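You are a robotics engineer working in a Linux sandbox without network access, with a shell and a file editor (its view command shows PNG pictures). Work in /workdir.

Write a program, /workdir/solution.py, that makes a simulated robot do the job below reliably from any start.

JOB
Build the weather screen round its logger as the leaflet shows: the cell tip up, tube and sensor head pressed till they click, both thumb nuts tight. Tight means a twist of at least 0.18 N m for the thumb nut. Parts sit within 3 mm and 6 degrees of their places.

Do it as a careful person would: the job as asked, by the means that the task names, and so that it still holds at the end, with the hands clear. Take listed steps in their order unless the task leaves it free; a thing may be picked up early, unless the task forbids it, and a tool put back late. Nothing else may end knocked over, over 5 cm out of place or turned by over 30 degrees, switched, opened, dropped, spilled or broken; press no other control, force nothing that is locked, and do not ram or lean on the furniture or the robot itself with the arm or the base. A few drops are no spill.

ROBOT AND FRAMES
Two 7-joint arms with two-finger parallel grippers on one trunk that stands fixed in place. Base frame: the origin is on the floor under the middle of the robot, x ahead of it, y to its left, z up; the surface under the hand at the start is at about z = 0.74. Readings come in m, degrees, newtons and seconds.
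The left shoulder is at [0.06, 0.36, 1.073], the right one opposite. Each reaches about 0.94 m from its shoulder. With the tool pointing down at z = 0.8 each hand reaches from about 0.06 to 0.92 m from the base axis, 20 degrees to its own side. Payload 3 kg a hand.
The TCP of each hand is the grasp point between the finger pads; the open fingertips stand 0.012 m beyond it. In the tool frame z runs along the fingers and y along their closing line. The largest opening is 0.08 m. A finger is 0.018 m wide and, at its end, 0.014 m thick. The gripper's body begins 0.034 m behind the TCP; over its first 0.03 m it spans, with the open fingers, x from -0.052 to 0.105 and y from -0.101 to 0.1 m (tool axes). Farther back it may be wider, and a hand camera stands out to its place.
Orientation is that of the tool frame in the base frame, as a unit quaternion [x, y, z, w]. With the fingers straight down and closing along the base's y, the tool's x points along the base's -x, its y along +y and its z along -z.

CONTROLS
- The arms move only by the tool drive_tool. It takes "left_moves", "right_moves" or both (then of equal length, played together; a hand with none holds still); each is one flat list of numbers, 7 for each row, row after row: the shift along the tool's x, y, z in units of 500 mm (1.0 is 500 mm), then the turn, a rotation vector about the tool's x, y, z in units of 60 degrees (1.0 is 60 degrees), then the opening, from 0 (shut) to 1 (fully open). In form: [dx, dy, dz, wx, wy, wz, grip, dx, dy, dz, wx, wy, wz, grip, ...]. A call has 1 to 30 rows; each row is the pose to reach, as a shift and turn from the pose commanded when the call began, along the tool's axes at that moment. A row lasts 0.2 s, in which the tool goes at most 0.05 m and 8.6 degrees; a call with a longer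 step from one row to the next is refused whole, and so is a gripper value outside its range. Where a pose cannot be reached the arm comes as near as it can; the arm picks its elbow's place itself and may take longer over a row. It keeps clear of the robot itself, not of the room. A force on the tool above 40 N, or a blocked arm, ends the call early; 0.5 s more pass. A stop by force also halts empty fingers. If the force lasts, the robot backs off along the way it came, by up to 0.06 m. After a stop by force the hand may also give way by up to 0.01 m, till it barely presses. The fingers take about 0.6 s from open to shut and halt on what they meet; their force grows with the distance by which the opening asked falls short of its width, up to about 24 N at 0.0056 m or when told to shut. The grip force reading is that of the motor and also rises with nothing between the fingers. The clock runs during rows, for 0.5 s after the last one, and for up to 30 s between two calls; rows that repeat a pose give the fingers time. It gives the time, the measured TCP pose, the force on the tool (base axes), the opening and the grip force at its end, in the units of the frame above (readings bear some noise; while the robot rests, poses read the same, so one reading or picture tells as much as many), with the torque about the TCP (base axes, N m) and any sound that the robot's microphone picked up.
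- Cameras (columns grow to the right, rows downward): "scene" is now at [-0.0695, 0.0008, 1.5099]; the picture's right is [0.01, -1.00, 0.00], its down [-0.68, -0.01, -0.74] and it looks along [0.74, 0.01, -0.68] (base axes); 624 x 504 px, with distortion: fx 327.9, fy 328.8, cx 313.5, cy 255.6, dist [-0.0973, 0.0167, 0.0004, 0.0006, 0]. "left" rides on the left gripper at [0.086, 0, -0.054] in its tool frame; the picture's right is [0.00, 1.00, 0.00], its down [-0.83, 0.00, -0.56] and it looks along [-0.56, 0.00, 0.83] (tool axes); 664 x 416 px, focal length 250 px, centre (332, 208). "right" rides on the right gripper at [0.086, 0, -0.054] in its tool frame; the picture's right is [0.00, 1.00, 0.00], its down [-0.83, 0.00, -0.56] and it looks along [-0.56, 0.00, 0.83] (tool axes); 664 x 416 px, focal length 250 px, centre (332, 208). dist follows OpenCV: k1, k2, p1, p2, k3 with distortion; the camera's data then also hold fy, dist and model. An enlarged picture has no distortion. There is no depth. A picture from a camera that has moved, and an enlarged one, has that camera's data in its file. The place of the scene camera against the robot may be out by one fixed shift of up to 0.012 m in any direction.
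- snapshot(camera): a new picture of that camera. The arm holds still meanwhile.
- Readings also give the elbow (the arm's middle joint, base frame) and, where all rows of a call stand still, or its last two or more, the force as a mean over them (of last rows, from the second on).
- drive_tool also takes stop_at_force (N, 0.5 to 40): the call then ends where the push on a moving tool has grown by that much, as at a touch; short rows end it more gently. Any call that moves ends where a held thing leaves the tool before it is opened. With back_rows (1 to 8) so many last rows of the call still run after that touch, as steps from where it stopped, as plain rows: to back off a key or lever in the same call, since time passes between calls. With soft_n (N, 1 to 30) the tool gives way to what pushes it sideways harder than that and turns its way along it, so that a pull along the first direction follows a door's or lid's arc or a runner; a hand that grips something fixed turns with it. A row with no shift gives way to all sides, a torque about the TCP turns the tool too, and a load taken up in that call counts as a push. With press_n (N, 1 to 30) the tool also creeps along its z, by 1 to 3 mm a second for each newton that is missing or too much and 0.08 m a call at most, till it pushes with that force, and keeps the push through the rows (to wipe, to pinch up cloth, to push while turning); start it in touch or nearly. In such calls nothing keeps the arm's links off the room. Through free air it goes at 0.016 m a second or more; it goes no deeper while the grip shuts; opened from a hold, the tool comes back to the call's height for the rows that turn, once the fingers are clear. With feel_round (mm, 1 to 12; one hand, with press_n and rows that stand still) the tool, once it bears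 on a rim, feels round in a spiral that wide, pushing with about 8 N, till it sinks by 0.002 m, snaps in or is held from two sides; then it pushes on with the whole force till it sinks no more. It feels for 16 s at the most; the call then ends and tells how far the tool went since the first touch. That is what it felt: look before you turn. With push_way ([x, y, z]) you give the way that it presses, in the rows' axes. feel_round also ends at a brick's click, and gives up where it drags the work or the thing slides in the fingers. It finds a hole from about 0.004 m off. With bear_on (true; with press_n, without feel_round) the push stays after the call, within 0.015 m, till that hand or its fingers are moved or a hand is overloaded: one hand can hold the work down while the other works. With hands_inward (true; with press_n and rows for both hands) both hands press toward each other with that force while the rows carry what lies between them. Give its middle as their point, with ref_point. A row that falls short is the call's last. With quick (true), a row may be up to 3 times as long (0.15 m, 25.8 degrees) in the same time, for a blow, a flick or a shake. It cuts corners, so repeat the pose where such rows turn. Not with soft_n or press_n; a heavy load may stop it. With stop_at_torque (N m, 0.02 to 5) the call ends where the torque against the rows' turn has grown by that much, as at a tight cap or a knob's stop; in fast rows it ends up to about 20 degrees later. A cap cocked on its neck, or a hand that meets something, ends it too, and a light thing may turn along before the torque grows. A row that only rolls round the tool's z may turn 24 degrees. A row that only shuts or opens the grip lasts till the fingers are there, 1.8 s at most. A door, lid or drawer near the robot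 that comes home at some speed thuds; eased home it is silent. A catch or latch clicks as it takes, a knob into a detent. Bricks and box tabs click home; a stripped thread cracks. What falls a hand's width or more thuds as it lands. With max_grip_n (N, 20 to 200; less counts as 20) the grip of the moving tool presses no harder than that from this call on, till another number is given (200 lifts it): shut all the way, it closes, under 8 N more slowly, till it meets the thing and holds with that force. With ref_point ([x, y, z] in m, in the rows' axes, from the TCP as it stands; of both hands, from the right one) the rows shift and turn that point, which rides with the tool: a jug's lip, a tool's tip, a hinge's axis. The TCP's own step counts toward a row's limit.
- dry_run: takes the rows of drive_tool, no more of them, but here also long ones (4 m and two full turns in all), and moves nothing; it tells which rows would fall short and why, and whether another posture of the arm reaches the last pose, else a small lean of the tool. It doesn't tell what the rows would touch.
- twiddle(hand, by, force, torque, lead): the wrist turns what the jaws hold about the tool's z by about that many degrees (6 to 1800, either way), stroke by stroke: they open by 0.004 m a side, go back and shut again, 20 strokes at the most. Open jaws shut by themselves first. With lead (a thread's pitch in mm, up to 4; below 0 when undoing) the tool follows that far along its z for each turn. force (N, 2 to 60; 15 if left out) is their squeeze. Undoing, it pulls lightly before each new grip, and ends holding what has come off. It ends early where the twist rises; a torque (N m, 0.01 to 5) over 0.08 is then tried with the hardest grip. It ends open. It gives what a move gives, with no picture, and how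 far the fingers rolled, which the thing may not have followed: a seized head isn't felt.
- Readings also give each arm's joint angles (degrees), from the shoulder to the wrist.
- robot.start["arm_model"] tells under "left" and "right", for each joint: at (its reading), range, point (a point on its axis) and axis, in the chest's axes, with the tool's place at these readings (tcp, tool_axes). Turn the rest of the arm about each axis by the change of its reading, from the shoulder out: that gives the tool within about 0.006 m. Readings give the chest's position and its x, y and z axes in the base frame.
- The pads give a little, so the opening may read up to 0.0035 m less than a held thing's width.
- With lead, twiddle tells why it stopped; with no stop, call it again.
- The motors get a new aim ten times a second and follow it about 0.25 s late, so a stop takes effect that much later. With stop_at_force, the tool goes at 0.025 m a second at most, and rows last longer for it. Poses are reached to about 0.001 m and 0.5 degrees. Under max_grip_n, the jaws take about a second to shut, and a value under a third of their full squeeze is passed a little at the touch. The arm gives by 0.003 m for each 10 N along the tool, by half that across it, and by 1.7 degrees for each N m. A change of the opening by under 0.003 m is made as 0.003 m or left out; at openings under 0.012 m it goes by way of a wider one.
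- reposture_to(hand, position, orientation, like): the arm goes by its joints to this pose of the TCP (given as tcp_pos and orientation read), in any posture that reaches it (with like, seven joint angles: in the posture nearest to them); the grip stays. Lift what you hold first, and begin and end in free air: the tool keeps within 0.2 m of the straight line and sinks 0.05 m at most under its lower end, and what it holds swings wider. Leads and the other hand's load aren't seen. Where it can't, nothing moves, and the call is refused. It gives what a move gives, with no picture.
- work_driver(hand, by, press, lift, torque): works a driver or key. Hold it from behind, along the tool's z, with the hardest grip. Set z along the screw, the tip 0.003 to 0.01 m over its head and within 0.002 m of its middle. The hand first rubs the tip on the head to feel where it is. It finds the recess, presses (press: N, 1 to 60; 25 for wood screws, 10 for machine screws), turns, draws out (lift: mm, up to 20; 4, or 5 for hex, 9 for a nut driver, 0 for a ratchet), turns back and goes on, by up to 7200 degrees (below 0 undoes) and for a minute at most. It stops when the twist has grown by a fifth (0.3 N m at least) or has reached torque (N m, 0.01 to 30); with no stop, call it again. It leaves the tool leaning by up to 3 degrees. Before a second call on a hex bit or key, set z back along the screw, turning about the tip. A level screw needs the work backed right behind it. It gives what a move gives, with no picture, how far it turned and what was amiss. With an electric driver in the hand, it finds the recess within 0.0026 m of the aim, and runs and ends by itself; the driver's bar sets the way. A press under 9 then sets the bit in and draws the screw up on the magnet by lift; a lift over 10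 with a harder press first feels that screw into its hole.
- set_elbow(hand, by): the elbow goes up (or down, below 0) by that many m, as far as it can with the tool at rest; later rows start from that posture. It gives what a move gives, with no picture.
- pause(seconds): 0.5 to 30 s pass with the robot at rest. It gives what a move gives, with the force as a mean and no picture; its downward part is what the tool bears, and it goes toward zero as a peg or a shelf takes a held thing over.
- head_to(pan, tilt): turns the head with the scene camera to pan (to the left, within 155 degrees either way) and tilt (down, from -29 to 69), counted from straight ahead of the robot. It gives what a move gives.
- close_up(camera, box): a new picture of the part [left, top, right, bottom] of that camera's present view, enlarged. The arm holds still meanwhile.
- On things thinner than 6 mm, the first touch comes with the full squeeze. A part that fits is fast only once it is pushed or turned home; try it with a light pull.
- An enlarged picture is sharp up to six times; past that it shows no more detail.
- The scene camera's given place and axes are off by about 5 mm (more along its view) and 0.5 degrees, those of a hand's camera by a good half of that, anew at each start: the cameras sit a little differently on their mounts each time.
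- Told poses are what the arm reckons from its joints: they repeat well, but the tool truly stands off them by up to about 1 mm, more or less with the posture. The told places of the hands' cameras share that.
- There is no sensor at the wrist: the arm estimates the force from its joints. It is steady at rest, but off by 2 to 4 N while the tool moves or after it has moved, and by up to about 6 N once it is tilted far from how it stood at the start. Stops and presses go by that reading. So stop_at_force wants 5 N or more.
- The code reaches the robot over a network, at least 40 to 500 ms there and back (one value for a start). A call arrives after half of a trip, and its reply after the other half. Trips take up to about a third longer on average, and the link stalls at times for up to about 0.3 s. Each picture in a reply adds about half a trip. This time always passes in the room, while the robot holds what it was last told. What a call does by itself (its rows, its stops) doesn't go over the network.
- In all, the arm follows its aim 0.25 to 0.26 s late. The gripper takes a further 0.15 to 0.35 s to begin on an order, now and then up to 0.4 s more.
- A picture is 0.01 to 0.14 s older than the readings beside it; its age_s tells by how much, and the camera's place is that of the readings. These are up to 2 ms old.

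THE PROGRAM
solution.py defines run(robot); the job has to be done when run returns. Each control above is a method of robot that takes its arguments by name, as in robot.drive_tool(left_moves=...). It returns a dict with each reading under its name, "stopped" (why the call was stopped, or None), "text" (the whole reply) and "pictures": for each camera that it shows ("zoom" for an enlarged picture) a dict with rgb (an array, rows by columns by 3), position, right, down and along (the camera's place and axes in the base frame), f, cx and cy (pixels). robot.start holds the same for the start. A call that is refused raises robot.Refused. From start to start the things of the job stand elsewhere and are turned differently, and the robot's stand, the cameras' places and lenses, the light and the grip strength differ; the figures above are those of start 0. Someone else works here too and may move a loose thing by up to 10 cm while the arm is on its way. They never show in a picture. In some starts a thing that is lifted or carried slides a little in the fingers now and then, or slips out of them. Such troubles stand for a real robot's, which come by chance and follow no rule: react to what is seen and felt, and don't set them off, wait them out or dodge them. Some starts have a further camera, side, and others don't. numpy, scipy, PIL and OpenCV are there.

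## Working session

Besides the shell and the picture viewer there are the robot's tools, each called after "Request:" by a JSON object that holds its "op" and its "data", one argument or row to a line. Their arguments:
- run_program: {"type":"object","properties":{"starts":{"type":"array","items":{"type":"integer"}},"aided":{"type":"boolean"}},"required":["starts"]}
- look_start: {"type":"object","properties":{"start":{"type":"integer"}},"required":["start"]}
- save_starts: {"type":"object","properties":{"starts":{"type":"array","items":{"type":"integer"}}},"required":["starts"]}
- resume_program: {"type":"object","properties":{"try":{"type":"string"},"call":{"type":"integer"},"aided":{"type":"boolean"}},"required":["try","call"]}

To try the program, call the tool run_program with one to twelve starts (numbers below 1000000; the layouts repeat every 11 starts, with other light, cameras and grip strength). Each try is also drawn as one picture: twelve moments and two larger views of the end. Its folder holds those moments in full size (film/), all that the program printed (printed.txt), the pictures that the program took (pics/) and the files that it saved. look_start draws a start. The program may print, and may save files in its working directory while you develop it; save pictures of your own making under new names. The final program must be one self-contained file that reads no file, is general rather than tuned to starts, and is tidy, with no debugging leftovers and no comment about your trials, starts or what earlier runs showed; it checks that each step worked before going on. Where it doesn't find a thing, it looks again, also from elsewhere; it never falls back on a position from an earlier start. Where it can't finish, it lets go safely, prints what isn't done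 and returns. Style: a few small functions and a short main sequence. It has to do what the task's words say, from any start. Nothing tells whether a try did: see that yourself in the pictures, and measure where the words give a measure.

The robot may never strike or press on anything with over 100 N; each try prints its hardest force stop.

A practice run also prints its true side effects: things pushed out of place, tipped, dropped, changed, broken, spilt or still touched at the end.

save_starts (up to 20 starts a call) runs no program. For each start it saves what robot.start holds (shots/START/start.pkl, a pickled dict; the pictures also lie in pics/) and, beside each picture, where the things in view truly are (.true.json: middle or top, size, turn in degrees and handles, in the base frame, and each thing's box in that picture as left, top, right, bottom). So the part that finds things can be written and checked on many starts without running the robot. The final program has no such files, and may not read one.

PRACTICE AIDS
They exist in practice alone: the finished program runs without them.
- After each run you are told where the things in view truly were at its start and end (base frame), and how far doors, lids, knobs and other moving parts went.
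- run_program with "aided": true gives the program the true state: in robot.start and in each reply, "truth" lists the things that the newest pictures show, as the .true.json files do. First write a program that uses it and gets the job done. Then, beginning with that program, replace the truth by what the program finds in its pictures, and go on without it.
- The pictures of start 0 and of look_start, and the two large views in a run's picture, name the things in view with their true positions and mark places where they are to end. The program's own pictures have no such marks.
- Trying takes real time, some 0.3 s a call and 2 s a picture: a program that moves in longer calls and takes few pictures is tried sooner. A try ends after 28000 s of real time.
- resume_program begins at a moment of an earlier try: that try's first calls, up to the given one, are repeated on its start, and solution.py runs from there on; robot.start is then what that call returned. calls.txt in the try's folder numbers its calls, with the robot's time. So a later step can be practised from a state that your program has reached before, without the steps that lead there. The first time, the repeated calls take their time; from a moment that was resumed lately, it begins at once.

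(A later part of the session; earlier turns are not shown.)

```bash
cd /workdir && cat dev/build.sh && wc -l dev/*.py && cat dev/a_parts.py
```

```text
cd /workdir; cat dev/a_parts.py dev/b_seeing.py dev/c_hands.py dev/d_job.py > dev/clean.py
if [ "$1" = clean ]; then cp dev/clean.py solution.py; else cat dev/clean.py dev/x_debug.py $1 > solution.py; fi
python -c "import solution" && wc -l dev/clean.py
    16 dev/_resume.py
   248 dev/a_parts.py
   363 dev/b_seeing.py
    32 dev/brief.py
   145 dev/c_hands.py
  1138 dev/clean.py
   434 dev/d_job.py
    18 dev/dbg.py
    10 dev/e1.py
    49 dev/e2.py
    25 dev/e3.py
    31 dev/e4.py
    16 dev/e5.py
    48 dev/e5lib.py
    22 dev/e6.py
    18 dev/e7.py
    10 dev/e8.py
    22 dev/e9.py
     5 dev/ed.py
    13 dev/ev.py
    65 dev/fit0.py
    40 dev/lib0.py
    54 dev/lib1.py
    37 dev/load.py
    13 dev/m_base.py
    45 dev/m_parts.py
    40 dev/meas.py
    23 dev/mkresume.py
    12 dev/mock.py
    15 dev/mont.py
   315 dev/p1_vision.py
    19 dev/r1.py
    11 dev/r2.py
     5 dev/r3.py
    29 dev/r4.py
     8 dev/show.py
    10 dev/survey_data.py
    22 dev/t1.py
    12 dev/t10.py
    14 dev/t11.py
    24 dev/t12.py
    11 dev/t13.py
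    25 dev/t14.py
    10 dev/t14b.py
    13 dev/t15.py
    21 dev/t16.py
    20 dev/t17.py
    33 dev/t18.py
    35 dev/t18b.py
    18 dev/t19.py
    18 dev/t2.py
    26 dev/t3.py
    10 dev/t4.py
    41 dev/t5.py
    21 dev/t6.py
    11 dev/t7.py
    19 dev/t8.py
    20 dev/t9.py
    19 dev/x_data.py
    89 dev/x_debug.py
  3936 total
"""Builds the weather screen round its logger.

Every part is a turned solid of known profile. The hand cameras find it by its colour and measure it
by fitting its outline: on the table, in the fingers, and again once it is in place. While one hand
sets a part, the other watches from the side. Lengths are in metres, tables in millimetres.
"""
import contextlib
import itertools
from collections import namedtuple
from functools import cached_property

import cv2
import numpy as np
from scipy.optimize import least_squares
from scipy.spatial.distance import cdist
from scipy.spatial.transform import Rotation as Rot

MM = 0.001
DEG = np.pi / 180
X, Y, Z = np.eye(3)
LEVEL = Rot.identity()


class Setback(Exception):
    """A step did not work out."""


def unit(v):
    return v / np.maximum(np.linalg.norm(v, axis=-1, keepdims=True), 1e-12)


def turn(axis, degrees):
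    return Rot.from_rotvec(axis * degrees * DEG)


def heading(v):
    return np.arctan2(v[1], v[0]) / DEG


def round_z(count):
    """So many level directions, evenly spread."""
    a = np.linspace(0, 2 * np.pi, count, endpoint=False)
    return np.c_[np.cos(a), np.sin(a), 0 * a]


def lattice(xs, ys, zs):
    return np.array(list(itertools.product(xs, ys, zs)))


def span(a, b):
    """Level distance between two points."""
    return float(np.hypot(a[0] - b[0], a[1] - b[1]))


def half_turn(degrees):
    """The same line's angle, between -90 and 90 degrees."""
    return (degrees + 90) % 180 - 90


# ---------------------------------------------------------------- the parts

class Solid:
    """A turned solid. The profile (r, z) runs out along the bottom, up the wall and in along the top;
    creases are the numbers of those corners that show as lines also inside the outline, and stripes
    the heights of lines on its wall, which show where that is seen squarely from near by."""

    def __init__(self, profile, creases=(), stripes=()):
        self.rz, self.creases, self.stripes = np.array(profile, float) * MM, creases, stripes
        step = np.roll(self.rz, -1, 0) - self.rz
        self.normals = unit(np.c_[step[:, 1], -step[:, 0]])
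        self.radius, self.height = self.rz.max(0)
        self.grid = np.zeros((int(self.height * 1e4) + 4, int(self.radius * 1e4) + 3), np.uint8)
        cv2.fillPoly(self.grid, [np.rint(self.rz * 1e4 + [0, 1]).astype(np.int32)], 1)
        corners = zip(self.rz, self.rz[1:])
        line = np.concatenate([np.linspace(a, b, int(np.linalg.norm(b - a) * 200) + 2)[1:] for a, b in corners])
        self.surface = np.concatenate([round_z(int(r * 1200) + 8) * r + z * Z for r, z in line])

    def contains(self, p):
        row = np.clip(p[..., 2] * 1e4 + 1.5, 0, self.grid.shape[0] - 1).astype(int)
        col = np.clip(np.hypot(p[..., 0], p[..., 1]) * 1e4, 0, self.grid.shape[1] - 1).astype(int)
        return self.grid[row, col] > 0

    def edges(self, eye):
        """Rows of (point, tangent, outward normal) on the lines that show from the eye."""
        far, ahead = np.hypot(eye[0], eye[1]), np.arctan2(eye[1], eye[0])
        rows = []
        for k, (r, z) in enumerate(self.rz):
            (r2, z2), pair = self.rz[(k + 1) % len(self.rz)], self.normals[[k - 1, k]]
            if r > 0:
                a = np.linspace(0, 2 * np.pi, int(np.clip(r * 5000, 16, 90)), endpoint=False)
                facing = pair[:, :1] * (far * np.cos(a) - r) + pair[:, 1:] * (eye[2] - z) > 0
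                convex = pair[0, 0] * pair[1, 1] > pair[0, 1] * pair[1, 0]
                a = ahead + a[(facing[0] != facing[1]) & convex | facing.all(0) & (k in self.creases)]
                out, (nr, nz) = np.c_[np.cos(a), np.sin(a), 0 * a], unit(pair.sum(0))
                rows.append(np.stack([out * r + z * Z, np.cross(Z, out), out * nr + nz * Z], 1))
            nr, nz = pair[1]
            count = min(int(np.hypot(r2 - r, z2 - z) / MM), 50)
            cosine = (r - nz / nr * (eye[2] - z)) / max(far, 1e-6) if nr > 0.1 else 2
            if abs(cosine) < 1 and count > 1:
                a = ahead + np.repeat([1, -1], count) * np.arccos(cosine)
                s = np.tile((np.arange(count) + 0.5) / count, 2)[:, None]
                out = np.c_[np.cos(a), np.sin(a), 0 * a]
                along = out * (r2 - r) + (z2 - z) * Z
                rows.append(np.stack([out * r + z * Z + s * along, unit(along), out * nr + nz * Z], 1))
        a = np.linspace(-1, 1, 21)
        a = ahead + a[(np.cos(a) * far > 0.7 * np.linalg.norm(eye)) & (far < 0.2)]
        out = np.c_[np.cos(a), np.sin(a), 0 * a]
        rows += [np.stack([out * self.radius + z * MM * Z, np.cross(Z, out), out], 1) for z in self.stripes]
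        return np.concatenate(rows)


TABLE, BOARD = 0.74, 9 * MM
ROD_X, ROD_TOP, DISC_TOP, PLATE_TOP = 43 * MM, 136.5 * MM, 31 * MM, 14.6 * MM
SKIRT = [(53, 12.2), (65, 0), (67.6, 0), (67.6, 1), (54.2, 14.6)]
ROD = Solid([(0, 0), (3, 0), (3, 104), (1.9, 105.5), (0, 105.5)])
FOOT = lattice(np.linspace(-74, 74, 31), np.linspace(-55, 55, 23), [10]) * MM
SOLIDS = {
    'base': Solid([(0, 28.3), (56, 28.3), (56, 31), (15, 31), (15, 52.5), (10.7, 52.5), (10.7, 31), (0, 31)]),
    'ring': Solid([(25.7, 12.2)] + SKIRT + [(28.6, 14.6), (28.6, 23.4), (25.7, 23.4)], creases=(5,)),
    'roof': Solid([(0, 12.2)] + SKIRT + [(19.2, 14.6), (19.2, 38), (0, 38)], creases=(5,)),
    'spacer': Solid([(3.4, 0), (6.5, 0), (7, 0.5), (7, 15.5), (6.5, 16), (3.4, 16)]),
    'tube': Solid([(0, 0), (8.9, 0), (10, 1.1), (10, 30), (10, 43.8), (10, 82.7), (12.7, 82.7), (12.7, 86.2),
                   (10, 86.2), (10, 94), (0, 94)], creases=(3, 4)),
    'cell': Solid([(0, 0), (6.5, 0), (7.25, 0.8), (7.25, 23.3), (6.2, 24.3), (0, 24.3)]),
    'head': Solid([(0, 0), (13, 0), (13.4, 0.4), (13.4, 22.2), (12.4, 23.2), (0, 23.2)], stripes=(10.8, 13.8, 16.8)),
    'nut': Solid([(0, 0), (7.5, 0), (7.5, 23.4), (12.2, 23.4), (12.8, 24), (12.8, 36), (11.8, 37), (0, 37)]),
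}
# Each part's colour, and the height (mm) at which it shows best.
LOOKS = {'base': ('white', 31), 'ring': ('white', 13), 'roof': ('white', 13), 'spacer': ('grey', 12),
         'head': ('grey', 20), 'cell': ('violet', 20), 'tube': ('orange', 85), 'nut': ('blue', 34)}
# Colours as logarithms: lightness against the table, red against green, blue against green.
TINTS = [('grey', (-1.0, 0, -0.02)), ('grey', (-0.15, 0, 0.02)), ('violet', (-0.45, 0.22, 0.3)),
         ('blue', (-0.4, -0.33, 0.45)), ('orange', (-0.7, 0.6, -0.62)), ('white', (0.45, 0, 0)),
         ('board', (0.1, 0.17, -0.24)), ('table', (-0.2, -0.3, 0))]
# How a part is held, in mm: the TCP's height over its bottom, the width between the fingers, and how much
# wider they open to take it and to leave it.
Grip = namedtuple('Grip', 'height width take leave')
GRIPS = {'spacer': Grip(18, 13, 18, 5.5), 'ring': Grip(28, 56, 20, 11), 'roof': Grip(39, 37.5, 22, 9),
         'tube': Grip(101.3, 19, 20, 9), 'cell': Grip(29.3, 13.5, 18, 10), 'head': Grip(25, 26, 18, 10),
         'nut': Grip(38, 24.5, 15, 11)}
FINGERTIPS = 15 * MM
# The leaflet, in mm from the middle of the base's bottom: each part's place along the rods' line, and the
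# height of its bottom where it begins to go on, where it is let go, and where it is home.
Step = namedtuple('Step', 'kind x mouth leave home')
STOREY, RODS = 18.3, (-43, 43)


def spacers(storey):
    home = 31 + STOREY * storey
    return [Step('spacer', x, 136.5, max(home + 8, 96.5), home) for x in RODS]


def plate(kind, storey):
    home = 35 + STOREY * storey
    return [Step(kind, 0, 124.3, max(home, 85.5), home)]


LEAFLET = [step for storey in range(4) for step in spacers(storey) + plate('ring', storey)]
LEAFLET += [Step('tube', 0, 52.5, 31, 31), Step('cell', 0, 125, 111, 111), Step('head', 0, 135.3, 117.5, 117.5)]
LEAFLET += spacers(4) + plate('roof', 4) + [Step('nut', x, 136.5, 129, 129) for x in RODS]
TIGHT_NUTS = [Step('nut', x, 129, 122.8, 122.8) for x in RODS]
CLICKING, WIDE = {'tube', 'head'}, {'base', 'ring', 'roof'}


class Thing:
    """A part at a pose: pos is the middle of its bottom, and its x runs through the rods' holes.
    Its pieces are solids at their offsets; the base gains one for each part that is put on."""

    def __init__(self, kind, pos, rot=LEVEL, pieces=None):
        self.kind, self.pos, self.rot, self.solid = kind, np.array(pos, float), rot, SOLIDS[kind]
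        rods = [(ROD, side * ROD_X * X + DISC_TOP * Z) for side in (1, -1) if kind == 'base']
        self.pieces = pieces or [(self.solid, 0 * Z)] + rods
        self.wide = kind in WIDE

    @property
    def axis(self):
        return self.rot.apply(Z)

    @property
    def yaw(self):
        return heading(self.rot.apply(X))

    @property
    def top(self):
        return max(at[2] + solid.height for solid, at in self.pieces)

    @property
    def upright(self):
        return self.axis[2] > 0.9

    @property
    def middle(self):
        return self.world(self.solid.height / 2 * Z)

    @property
    def pivot(self):
        """The point just under its top, about which it would turn in the fingers."""
        return self.world((self.solid.height - 4 * MM) * Z)

    @property
    def surface(self):
        """Points all over it, about 5 mm apart."""
        points = [solid.surface + at for solid, at in self.pieces]
        return self.world(np.concatenate(points + [FOOT] * (self.kind == 'base')))

    def extent(self, way):
        """The least and the most that its points measure along that direction."""
        r, z = self.solid.rz.T
        along, across = (self.pos + np.outer(z, self.axis)) @ way, r * np.linalg.norm(np.cross(self.axis, way))
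        return (along - across).min(), (along + across).max()

    def grasp(self, rot):
        """Where the TCP goes, and how wide the fingers open, to take it with the tool turned so."""
        grip, closing = GRIPS[self.kind], rot.apply(Y)
        if self.upright:
            return self.world(grip.height * MM * Z), (grip.width + grip.take) * MM
        point, (low, high) = self.world(0.75 * self.solid.height * Z), self.extent(closing)
        point += closing * ((low + high) / 2 - point @ closing)
        point[2] = max(point[2], self.extent(Z)[0] + FINGERTIPS)
        return point, high - low + 12 * MM

    def world(self, local):
        return self.pos + local @ self.rot.as_matrix().T

    def local(self, points):
        return (points - self.pos) @ self.rot.as_matrix()

    def at(self, pos, rot):
        return Thing(self.kind, pos, rot, self.pieces)

    def posts(self, *places):
        """Only its slim pieces at these places (mm) along its x."""
        slim = [(solid, at) for solid, at in self.pieces if solid.radius < 0.02 and round(at[0] / MM) in places]
        return Thing(self.kind, self.pos, self.rot, slim)

    def moved(self, step, axes=LEVEL):
        """Shifted by step[:3] and turned about its pivot by step[3:], both along the given axes."""
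        spin = Rot.from_rotvec(axes.apply(step[3:]))
        return self.at(self.pivot + axes.apply(step[:3]) + spin.apply(self.pos - self.pivot), spin * self.rot)

    def contains(self, points):
        local = self.local(points)
        return np.any([solid.contains(local - at) for solid, at in self.pieces], 0)

    def edges(self, eye):
        return np.concatenate([solid.edges(self.local(eye) - at) + [at, 0 * Z, 0 * Z] for solid, at in self.pieces])
```

```bash
cd /workdir && cat dev/b_seeing.py
```

```text
# ---------------------------------------------------------------- seeing

class View:
    """A hand camera's picture. mount is how that camera sits off its told place (shift, turn);
    hands are the (position, orientation, boxes) of what stands in its way; white is its colour cast."""

    def __init__(self, picture, mount=np.zeros(6), hands=(), white=np.zeros(3)):
        self.picture, self.hands, self.f = picture, hands, picture['f']
        self.centre = np.array([picture['cx'], picture['cy']]) - 0.5
        self.image = cv2.GaussianBlur(picture['rgb'].astype(np.float32), (0, 0), 0.7)
        self.log = np.log(self.image + 10) - np.float32(white)
        self.told = Rot.from_matrix(np.array([picture[k] for k in ('right', 'down', 'along')]).T)
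        self.remount(mount)

    def remount(self, mount):
        self.eye = self.picture['position'] + self.told.apply(mount[:3])
        self.axes = (self.told * Rot.from_rotvec(mount[3:])).as_matrix()

    @property
    def frame(self):
        """Axes with z along the middle line of sight and a level x."""
        ahead = unit(self.axes @ [*(np.array(self.image.shape[1::-1]) / 2 - self.centre), self.f])
        across = unit(np.cross(ahead, Z))
        return Rot.from_matrix(np.c_[across, np.cross(ahead, across), ahead])

    def project(self, points):
        q = (points - self.eye) @ self.axes
        return q[..., :2] / np.maximum(q[..., 2:], 0.005) * self.f + self.centre

    def plane(self, height, step):
        """Rows of points on a level square that lies round the camera's axis at that height."""
        middle = self.eye + self.axes[:, 2] * (height - self.eye[2]) / self.axes[2, 2]
        offsets = np.arange(-0.3, 0.3, step)
        return middle + offsets[:, None] * X + offsets[:, None, None] * Y

    def scale(self, point):
        """Pixels to a millimetre at that point."""
        return self.f * MM / max((point - self.eye) @ self.axes[:, 2], 0.02)

    @cached_property
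    def tints(self):
        """For each pixel, the number of the nearest colour in TINTS."""
        red, green, blue = self.log.transpose(2, 0, 1)
        table = red - green <= np.percentile(red - green, 25)
        colour = np.stack([green - np.median(green[table]), red - green, blue - green], -1)
        return np.argmin([np.linalg.norm((colour - tint) * [0.5, 1, 1], axis=-1) for _, tint in TINTS], 0)

    def mask(self, colour):
        return np.float32([name == colour for name, _ in TINTS])[self.tints]

    def frames(self, uv):
        return ((uv > 3) & (uv < np.array(self.image.shape[1::-1]) - 4)).all(-1)

    def shows(self, points):
        """Whether the points lie in the picture, with no hand in front of them."""
        shown = self.frames(self.project(points))
        for pos, rot, boxes in self.hands:
            eye, rays = rot.inv().apply(self.eye - pos), (points - self.eye) @ rot.as_matrix() + 1e-9
            for low, high in boxes:
                a, b = (low - eye) / rays, (high - eye) / rays
                enter, leave = np.minimum(a, b).max(-1), np.maximum(a, b).min(-1)
                shown &= (enter > leave) | (enter < 0) | (enter > 1)
        return shown


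def sample(image, uv):
    grid = uv.astype(np.float32).reshape(-1, uv.shape[-2], 2)
    values = cv2.remap(image, grid, None, cv2.INTER_LINEAR, borderMode=cv2.BORDER_REPLICATE)
    return values.reshape(uv.shape[:-1] + image.shape[2:])


def outline(view, thing, others=()):
    """The thing's lines that nothing hides: points in its own axes, and their normals in the picture."""
    local, tangent, outward = thing.edges(view.eye).transpose(1, 0, 2)
    start = thing.world(local + 0.4 * MM * outward)
    keep = view.shows(start)
    rays = start[keep, None] + unit(view.eye - start[keep])[:, None] * np.arange(1, 140, 1.5)[:, None] * MM
    near = [t for t in (thing, *others) if span(t.pos, thing.pos) < 0.2]
    keep[keep] = ~np.any([t.contains(rays).any(1) for t in near], 0)
    along = unit(view.project(thing.world(local + 1e-4 * tangent)) - view.project(thing.world(local)))
    return local[keep], along[keep, ::-1] * [1, -1]


def steps_over(**ranges):
    """All combinations of shifts (x, y, z, in mm) and turns (rx, ry, rz, in degrees), each (limit, step)."""
    values = []
    for name, size in zip(('x', 'y', 'z', 'rx', 'ry', 'rz'), (MM,) * 3 + (DEG,) * 3):
        limit, step = ranges.get(name, (0, 1))
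        values.append(np.arange(-limit, limit + step / 2, step) * size)
    return np.array(list(itertools.product(*values)))


def search(views, thing, steps, coarse, others=(), axes=LEVEL):
    """Of the given steps (shift, turn), the one that lays the thing's outline best on the pictures."""
    spins = Rot.from_rotvec(axes.apply(steps[:, 3:])).as_matrix().transpose(0, 2, 1)
    pivots = (thing.pivot + axes.apply(steps[:, :3]))[:, None]
    score = -0.03 * ((steps / (steps.max(0) + 1e-9)) ** 2).sum(1)
    for view in views:
        local, normal = (a[::1 + len(a) // 250] for a in outline(view, thing, others))
        if len(local) > 7:
            uv = view.project((thing.world(local) - thing.pivot) @ spins + pivots)
            width = max(1.0, 0.7 * coarse * view.scale(thing.pivot))
            smooth = cv2.GaussianBlur(view.log, (0, 0), width / 2)
            change = np.linalg.norm(sample(smooth, uv + width * normal) - sample(smooth, uv - width * normal), axis=-1)
            score += (np.tanh(change / 0.5) * view.frames(uv)).sum(1) / max(len(local), 80)
    return thing.moved(steps[score.argmax()], axes)


def match(view, thing, lines, reach):
    """The picture's edges within reach pixels of the thing's lines, as (point, normal, pixel)."""
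    local, normal = lines
    uv, s = view.project(thing.world(local)), np.arange(-reach - 1.5, reach + 1.6, 0.5)
    across = uv[:, None] + s[:, None] * normal[:, None]
    beside = (normal[:, ::-1] * [1, -1])[:, None]
    colour = np.mean([sample(view.image, across + k * beside) for k in (-1.5, 0, 1.5)], 0)
    slope, s = np.linalg.norm(colour[:, 4:] - colour[:, :-4], axis=2), s[3:-3]
    before, here, after = slope[:, :-2], slope[:, 1:-1], slope[:, 2:]
    peaks = here * (here >= before) * (here >= after) * (here > 9)
    pick = np.arange(len(uv)), (peaks * np.exp(-(s / reach) ** 2)).argmax(1)
    bend = np.minimum(before[pick] - 2 * here[pick] + after[pick], -1e-6)
    offset = s[pick[1]] + 0.25 * (before[pick] - after[pick]) / bend
    found = (peaks[pick] > 0) & view.frames(uv)
    return local[found], normal[found], (uv + offset[:, None] * normal)[found]


def misfit(view, thing, edges):
    local, normal, seen = edges
    return ((view.project(thing.world(local)) - seen) * normal).sum(1)


def tempered(errors, scale):
    """Errors whose squares grow only slowly beyond scale, so that stray edges count little."""
    return np.sign(errors) * np.sqrt(np.log1p((errors / scale) ** 2))


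def refine(views, thing, slack, others=(), axes=LEVEL):
    """Fits the outline; slack is how far (3 in mm, 3 in degrees) the pose may be out along the axes.
    Gives the thing and the share of its outline that lies on edges."""
    slack, x = np.array(slack) * np.repeat([MM, DEG], 3), np.zeros(6)
    sights = [(v, outline(v, thing, others), v.scale(thing.pivot)) for v in views]
    sights = [sight for sight in sights if len(sight[1][0]) > 11]
    if not sights:
        return thing, 0.0
    for mm in (2.0, 1.2, 0.7, 0.4, 0.4):
        reaches = [max(mm * pixels, 1 + 1.5 * mm) for _, _, pixels in sights]
        found = [(view, match(view, thing.moved(x * slack, axes), lines, reach), reach, len(lines[0]))
                 for (view, lines, _), reach in zip(sights, reaches)]

        def errors(x):
            trial = thing.moved(x * slack, axes)
            return np.concatenate([x] + [tempered(misfit(view, trial, edges), reach / 3) * mm * np.sqrt(250 / max(count, 50))
                                         for view, edges, reach, count in found])
        x = least_squares(errors, x, max_nfev=10).x
    thing = thing.moved(x * slack, axes)
    good = sum((abs(misfit(view, thing, edges)) < reach / 2).sum() for view, edges, reach, _ in found)
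    return thing, good / sum(count for *_, count in found)


def best(fits):
    return max(fits, key=lambda fit: fit[1], default=(None, 0))


def blobs(view, kind, ground, height=None):
    """Places on the ground over which, at that height, the picture has the colour and size of the kind."""
    radius, colour, height = SOLIDS[kind].radius, LOOKS[kind][0], height or LOOKS[kind][1] * MM
    plane = view.plane(ground, radius / 5) + height * Z
    ink = cv2.GaussianBlur(view.mask(colour), (0, 0), view.scale(plane.mean((0, 1))) * radius / MM / 10)
    ink, seen = sample(ink, view.project(plane)), np.float32(view.shows(plane))
    r = np.hypot(*np.mgrid[-9:10, -9:10]) / 5

    def mean(kernel):
        kernel = np.float32(kernel / kernel.sum())
        cover = cv2.filter2D(seen, -1, kernel)
        return cv2.filter2D(ink * seen, -1, kernel) / np.maximum(cover, 0.01), cover
    (inner, cover), (outer, _) = mean((r < 0.95) & (r >= 0.4 * (radius > 0.03))), mean((r > 1.15) & (r < 1.8))
    contrast = (inner - outer) * (cover > 0.8)
    peaks = (contrast >= cv2.dilate(contrast, np.ones((11, 11)))) & (contrast > 0.35)
    return plane[peaks][np.argsort(-contrast[peaks])] - height * Z


def with_rods(view, base):
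    """Turns the base so that its rods lie on the two upright streaks."""
    points = base.pos + round_z(360)[:, None] * ROD_X + np.arange(34, 134, 4)[:, None] * MM * Z
    side = unit(np.cross(points - view.eye, Z)) * 5.5 * MM
    here, left, right = (sample(view.log, view.project(points + k * side)) for k in (0, 1, -1))
    streak = np.tanh(np.minimum(*(np.linalg.norm(here - s, axis=-1) for s in (left, right))) / 0.3)
    return base.at(base.pos, turn(Z, streak.mean(1).reshape(2, -1).sum(0).argmax() - 180))


def with_holes(views, thing):
    """Turns a ring or roof about its axis so that its holes lie on the spots in its plain top, if any show."""
    rims = round_z(16) * np.array([2.4, 4.4])[:, None, None] * MM
    points = thing.world(round_z(720)[:, None, None] * ROD_X + PLATE_TOP * Z + rims)
    score = 0
    for view in views:
        inner, outer = sample(view.log, view.project(points)).transpose(1, 0, 2, 3)
        plain = np.median(outer, 1, keepdims=True)
        spot, clutter = (np.tanh(np.linalg.norm(c - plain, axis=-1) / 0.2).mean(1) for c in (inner, outer))
        score += (np.maximum(spot - 1.5 * clutter, 0) * view.shows(points).all((1, 2))).reshape(2, -1).sum(0)
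    if score.max() < 0.15:
        return thing
    near = score.argmax() + np.arange(-6, 7)
    yaw = np.average(near / 2, weights=np.maximum(score[near % 360] - score.max() / 2, 0))
    return thing.at(thing.pos, thing.rot * turn(Z, half_turn(yaw)))


def standing(view, thing, others=(), slack=1.0):
    """Measures a part that stands near where it is thought to be, at a height known to slack mm."""
    step, lean = 2 if thing.wide else 1, 1.5 * (thing.kind == 'tube')
    thing = search([view], thing, steps_over(x=(10 * step, step), y=(10 * step, step)), step, others)
    thing, quality = refine([view], thing, [5, 5, slack, lean, lean, 0], others)
    if thing.kind == 'base':
        return refine([view], with_rods(view, thing), [5, 5, slack, 0, 0, 5], others)
    return with_holes([view], thing) if thing.wide else thing, quality


def toppled(view, thing, others):
    """Measures a slim part that lies on its side, leans on something or stands on its head about where the thing is."""
    half, fits = thing.solid.height / 2, []
    for rot in [turn(X, 180)] * (thing.kind == 'nut') + [turn(Z, yaw) * turn(Y, 90) for yaw in range(0, 360, 30)]:
        guess = thing.at(thing.middle - rot.apply(half * Z), rot)
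        guess.pos[2] += thing.extent(Z)[0] - guess.extent(Z)[0]
        for step, angle, slope in (max(half / MM / 6, 2), 8, 0), (1, 2, 12):
            steps = steps_over(x=(5 * step, step), y=(5 * step, step), ry=(slope, 12), rz=(2 * angle, angle))
            guess = search([view], guess, steps, step, others, turn(Z, heading(guess.axis)))
        fits.append(refine([view], guess, [3, 3, 2, 3, 3, 5], others))
    return best(fits)


def wrong_way_round(view, thing):
    """Whether a cell's silver band, which is at its tip, shows at the other end. A spacer's ends are alike:
    its top is the one toward the robot."""
    if thing.kind != 'cell':
        return thing.kind == 'spacer' and not thing.upright and thing.axis[0] > 0
    around = turn(Z, heading(thing.local(view.eye))).apply(round_z(18)[np.arange(-2, 3)]) * thing.solid.radius
    wall = thing.world(around + np.array([3.5, 5, 19.3, 20.8])[:, None, None] * MM * Z)
    foot, tip = (sample(view.log, view.project(wall)) @ [0.5, -1, 0.5]).reshape(2, -1).mean(1)
    return tip > foot + 0.05


def resting(view, thing, others):
    """Measures a loose part, which may have fallen over."""
    guess = thing if thing.upright else thing.at(np.r_[thing.middle[:2], thing.extent(Z)[0]], LEVEL)
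    seen, quality = standing(view, guess, others, 0.5)
    if not thing.wide and (quality < 0.75 or not thing.upright):
        fallen, rival = toppled(view, thing, others)
        if rival > max(quality + 0.08, 0.55):
            seen, quality = fallen, rival
    if wrong_way_round(view, seen):
        seen = seen.at(seen.world(seen.solid.height * Z), seen.rot * turn(X, 180))
    return seen, quality


def in_fingers(view, thing, tool, others):
    """Measures a held part, which may have slid or swung between the fingers."""
    fits = [(thing, 0), (search([view], thing, steps_over(x=(8, 1), z=(8, 1), ry=(20, 2.5)), 1, others, tool), 0)]
    for _ in range(2):
        fits = [refine([view], guess, [2, 1.5, 2, 0.7, 3, 0.7], others, tool) for guess, _ in fits]
    return best(fits)


def circle(view, image, thing, radius, height):
    """The image's values on a level circle round the thing's axis."""
    return sample(image, view.project(thing.world(round_z(24) * radius + height * Z)))


def looks_right(view, thing):
    """Whether the thing has its kind's colour; a ring also has a hole where the roof has none."""
    colour, height = LOOKS[thing.kind]
    body, middle = (circle(view, view.mask(colour), thing, k * thing.solid.radius, height * MM) for k in (0.7, 0.15))
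    return body.mean() > 0.5 and (not thing.wide or (middle.mean() > 0.5) == (thing.kind == 'roof'))


def on_ground(view, kind, places, table):
    """Things of that kind at those places, on the table or on a board by the colour round them."""
    for place in places:
        thing = Thing(kind, place)
        board, bare = (circle(view, view.mask(name), thing, thing.solid.radius + 9 * MM, 0).mean()
                       for name in ('board', 'table'))
        thing.pos[2] = table + BOARD * (board > 0.5 * bare and not thing.wide)
        if board + bare > 0.45:
            yield thing


def parts_in(view, kind, table, others):
    """The parts of that kind that stand in the picture."""
    places = blobs(view, kind, table + BOARD / 2)[:30]
    fits = [standing(view, thing, others) for thing in on_ground(view, kind, places, table)]
    return [(thing, quality) for thing, quality in fits
            if quality > (0.45 if kind == 'tube' else 0.6) and looks_right(view, thing)]


def stands_out(view, thing):
    """Whether the thing has its kind's colour and what lies round it has not."""
    radii = np.array([0.6 * thing.solid.radius, 1.3 * np.hypot(thing.solid.radius, thing.solid.height / 2)])
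    points = thing.middle + view.frame.apply(round_z(24)) * radii[:, None, None]
    inside, outside = sample(view.mask(LOOKS[thing.kind][0]), view.project(points)).mean(1)
    return inside - outside > 0.65


def fallen_in(view, kind, table, others):
    """The parts of that kind that have fallen over in the picture. Shadows and gaps are grey too,
    so grey parts have to fit better."""
    places = blobs(view, kind, table + BOARD / 2, SOLIDS[kind].radius)[:12]
    fits = [resting(view, thing, others) for thing in on_ground(view, kind, places, table)]
    return [(thing, quality) for thing, quality in fits if not thing.upright
            and (LOOKS[kind][0] != 'grey' or quality > 0.75 and stands_out(view, thing))]


def bare_places(view, table):
    """Places in the picture with nothing but the table round them."""
    places = lattice(np.arange(0.5, 0.9, 0.04), np.arange(-0.5, 0.5, 0.04), [table])
    points = places[:, None] + np.concatenate([round_z(16) * r for r in (0.01, 0.025, 0.04)])
    return places[(sample(view.mask('table'), view.project(points)) * view.shows(points)).mean(1) > 0.95]


def boards_in(view, table):
    """Points on the tops of the boards in the picture."""
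    points = view.plane(table, 4 * MM)
    wood = cv2.medianBlur(view.mask('board'), 5)
    top, bottom = (sample(wood, view.project(p)) * view.shows(p) > 0.5 for p in (points + BOARD * Z, points))
    return points[top & bottom] + BOARD * Z


def align(view, thing, others=()):
    """Shifts the view across its line of sight till it shows the thing just where that is reckoned to be;
    says how well it fits."""
    seen = search([view], thing, steps_over(x=(3, 1), y=(2, 1)), 1, others, view.frame)
    seen, quality = refine([view], seen, [1, 1, 0.2, 0, 0, 0], others, view.frame)
    view.eye = view.eye + thing.pos - seen.pos
    return quality


def triangulate(views, part, others):
    """Where the part is by these views; each counts most for the level direction across its line of sight."""
    rows, values = [0.15 * np.eye(3)], [0 * Z]
    for view in views:
        eye = view.eye
        if align(view, part, others) > 0.35:
            rows.append(view.frame.as_matrix().T * [[1], [0.2], [0]])
            values.append(rows[-1] @ (eye - view.eye))
    shift = np.linalg.lstsq(np.concatenate(rows), np.concatenate(values), rcond=None)[0]
    return part.at(part.pos + shift, with_holes(views, part).rot if part.wide else part.rot)


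def calibrate(views, base):
    """How the camera sits on its mount, and where the base is, from views of it from several sides."""
    slack, x = np.array([5, 5, 5, 1, 1, 1, 20, 20, 20, 0, 0, 10]) * np.tile(np.repeat([MM, DEG], 3), 2), np.zeros(12)
    fits = [standing(view, base, slack=5)[0] for view in views]
    for reach in (3.0, 2.0, 1.5):
        edges = [match(view, fit, outline(view, fit), reach) for view, fit in zip(views, fits)]

        def errors(x, loose=1):
            for view in views:
                view.remount((x * slack)[:6])
            trial = base.moved((x * slack)[6:])
            return np.concatenate([x] + [tempered(misfit(v, trial, e), loose * reach / 3) for v, e in zip(views, edges)])
        x = least_squares(errors, least_squares(errors, x, args=(8,)).x).x
        fits = [base.moved((x * slack)[6:])] * len(views)
    quality = (abs(errors(x)[12:]) < 1).sum() / sum(len(outline(view, fits[0])[0]) for view in views)
    return (x * slack)[:6], fits[0], quality
```

```bash
cd /workdir && cat dev/c_hands.py
```

```text
# ---------------------------------------------------------------- the hands

FULL_OPENING = 80 * MM


def pointing(yaw, pitch):
    """The tool straight down, then pitched forward about its closing line and turned about the upright."""
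    return turn(Z, yaw) * turn(Y, -pitch) * turn(Y, 180)


def hand_boxes(width):
    """Fingers, palm, camera and wrist as boxes (low corner, high corner) in the tool's axes."""
    y = width / 2 / MM
    finger = np.array([[(-6, y, 4), (6, y + 15, 12)], [(-9.5, y, -12), (9.5, y + 15, 8.5)],
                       [(-11, y + 6, -19), (11, y + 19, -12)], [(-12, y + 10, -36), (12, y + 29, -19)]])
    body = [[(-52, -102, -160), (35, 102, -35)], [(35, -25, -90), (105, 25, -35)], [(-50, -50, -270), (50, 50, -110)]]
    return np.sort(np.concatenate([finger, finger * [1, -1, 1], body]), axis=1) * MM


class Hand:
    """One arm with its gripper and camera. held is the part in its fingers, in the tool's axes."""

    def __init__(self, robot, side):
        self.robot, self.side, self.sign = robot, side, 1 if side == 'left' else -1
        self.shoulder = np.array([0.06, 0.36 * self.sign, 1.073])
        self.mount, self.white, self.held, self.clicked = np.zeros(6), np.zeros(3), None, False
        self.read(robot.start)
        self.opening, self.aim = self.width, self.pos
        self.lens = robot.start['pictures'][side]
        self.eye = self.rot.inv().apply(self.lens['position'] - self.pos)
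        self.gaze = self.rot.inv() * View(self.lens).told

    def read(self, reply):
        self.pos = np.array(reply[self.side + '_tcp_pos'])
        self.rot = Rot.from_quat(reply[self.side + '_orientation'])
        self.width, self.joints = reply[self.side + '_grip_width'], reply[self.side + '_joint angles']
        self.clicked |= any(line.startswith('heard') and ('snap' in line or 'click' in line)
                            for line in reply['text'].splitlines())
        return reply

    @property
    def part(self):
        return self.held.at(self.pos + self.rot.apply(self.held.pos), self.rot * self.held.rot)

    @part.setter
    def part(self, thing):
        self.held = thing.at(self.rot.inv().apply(thing.pos - self.pos), self.rot.inv() * thing.rot)

    def wrist(self, pos, rot):
        """Where the forearm ends at that pose."""
        axis = rot.apply(Z)
        return pos - 0.207 * axis + 0.088 * unit(np.cross(axis, np.cross(self.shoulder - pos, axis)))

    def spare_reach(self, pos, rot):
        """How much farther the arm could stretch at that pose."""
        return 0.718 - np.linalg.norm(self.wrist(pos, rot) - self.shoulder)

    def clearance(self, pos, rot, opening, points, table):
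        """How near the arm at that pose comes to the points or the table; gaps to low things count threefold."""
        low, high = hand_boxes(opening).transpose(1, 2, 0)[..., None]
        local, up = rot.inv().apply(points - pos).T[:, None], rot.inv().apply(Z)[:, None, None]
        gaps = np.maximum(low - local, local - high).max(0).min(0) * np.where(points[:, 2] < table + 11 * MM, 3, 1)
        forearm = np.linspace(self.wrist(pos, rot), self.shoulder, 12)[:4]
        lowest = pos[2] + np.minimum(low * up, high * up).sum(0).min()
        return min(gaps.min(), cdist(forearm, points).min() - 0.06, 3 * (lowest - table))

    def drive(self, pos=None, rot=None, step=45 * MM, rest=1, **options):
        """One straight move, with some rows of rest at its end. The arm stops a little off the place that it
        is sent to, its aim, from which the next move counts."""
        pos = self.aim if pos is None else pos
        shift = self.rot.inv().apply(pos - self.aim)
        spin = 0 * Z if rot is None else (self.rot.inv() * rot).as_rotvec() / DEG
        count = int(np.clip(np.ceil(max(np.linalg.norm(shift) / step, np.linalg.norm(spin) / 8)), 1, 30 - rest))
        shares = np.minimum(np.arange(1, count + rest + 1) / count, 1)
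        rows = [[*shift * s / 0.5, *spin * s / 60, min(self.opening / FULL_OPENING, 1)] for s in shares]
        reply = self.read(self.robot.drive_tool(**{self.side + '_moves': np.ravel(rows).tolist()}, **options))
        self.aim = (pos + self.pos) / 2 if np.linalg.norm(pos - self.pos) < 1.3 * MM else self.pos
        if self.held and self.width / MM < GRIPS[self.held.kind].width / 2:
            kind, self.held = self.held.kind, None
            raise Setback(f'the {kind} slipped out of the fingers')
        return reply

    def move(self, pos, rot=None, within=2 * MM):
        """Goes through free air, slowly where that is downward, till the tool is that near the pose."""
        rot = self.rot if rot is None else rot
        for _ in range(4):
            if np.linalg.norm(pos - self.pos) + 0.03 * (rot * self.rot.inv()).magnitude() < within:
                return
            downward = self.pos[2] - pos[2] > span(pos, self.pos)
            if self.drive(pos, rot, (12 if downward else 45) * MM, rest=2)['stopped']:
                break
        if np.linalg.norm(pos - self.pos) > within + 3 * MM:
            raise Setback(f'the {self.side} hand did not get where it was sent')

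    def travel(self, pos, rot, height, opening):
        """Up to the height, across while empty fingers take that opening, and down to the pose."""
        far = span(pos, self.pos) > 15 * MM or (rot * self.rot.inv()).magnitude() > 8 * DEG
        if far:
            self.move(self.pos + max(height - self.pos[2], 0) * Z, within=10 * MM)
        self.opening = 0 if self.held else opening
        if far:
            self.move(pos + max(height - pos[2], 0) * Z, rot, within=6 * MM)
        self.move(pos, rot)

    @property
    def wound(self):
        """Whether the shoulder has wound itself up, its first joint against its third."""
        return abs(self.joints[2]) > 45

    def unwind(self):
        like = [self.joints[0] + self.joints[2], self.joints[1], 0, *self.joints[3:]]
        self.read(self.robot.reposture_to(hand=self.side, position=self.pos.tolist(),
                                          orientation=self.rot.as_quat().tolist(), like=like))
        self.aim = self.pos

    def grip(self, opening):
        self.opening = opening
        self.held = None if opening else self.held
        self.drive(rest=0)

    def lower(self, by, step, force=10):
        """Goes straight down till it meets that force; gives how far it came."""
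        start = self.pos[2]
        self.drive(self.aim - by * Z, step=step, stop_at_force=force)
        return start - self.pos[2]

    def press(self, force, **options):
        self.drive(rest=12, press_n=force, push_way=self.rot.inv().apply(-Z).tolist(), **options)

    def viewpoint(self, point, distance, yaw, pitch, raised=0):
        """The pose from which the camera sees the point, that many degrees from its axis toward the fingers."""
        rot = pointing(yaw, pitch)
        ray = (rot * self.gaze * turn(X, -raised)).apply(Z)
        return point - distance * ray - rot.apply(self.eye), rot

    def picture(self, point, field):
        """An enlarged picture that shows about field metres round the point, from top to bottom."""
        q = (self.rot * self.gaze).inv().apply(point - self.pos - self.rot.apply(self.eye)) - self.mount[:3]
        size = np.array(self.lens['rgb'].shape[1::-1])
        half = size / 2 * np.clip(field * self.lens['f'] / q[2] / size[1], 1 / 6, 0.98)
        middle = np.clip(q[:2] / q[2] * self.lens['f'] + [self.lens['cx'], self.lens['cy']], half, size - half)
        box = np.rint(np.r_[middle - half, middle + half]).astype(int).tolist()
        return self.robot.close_up(camera=self.side, box=box)['pictures']['zoom']
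```

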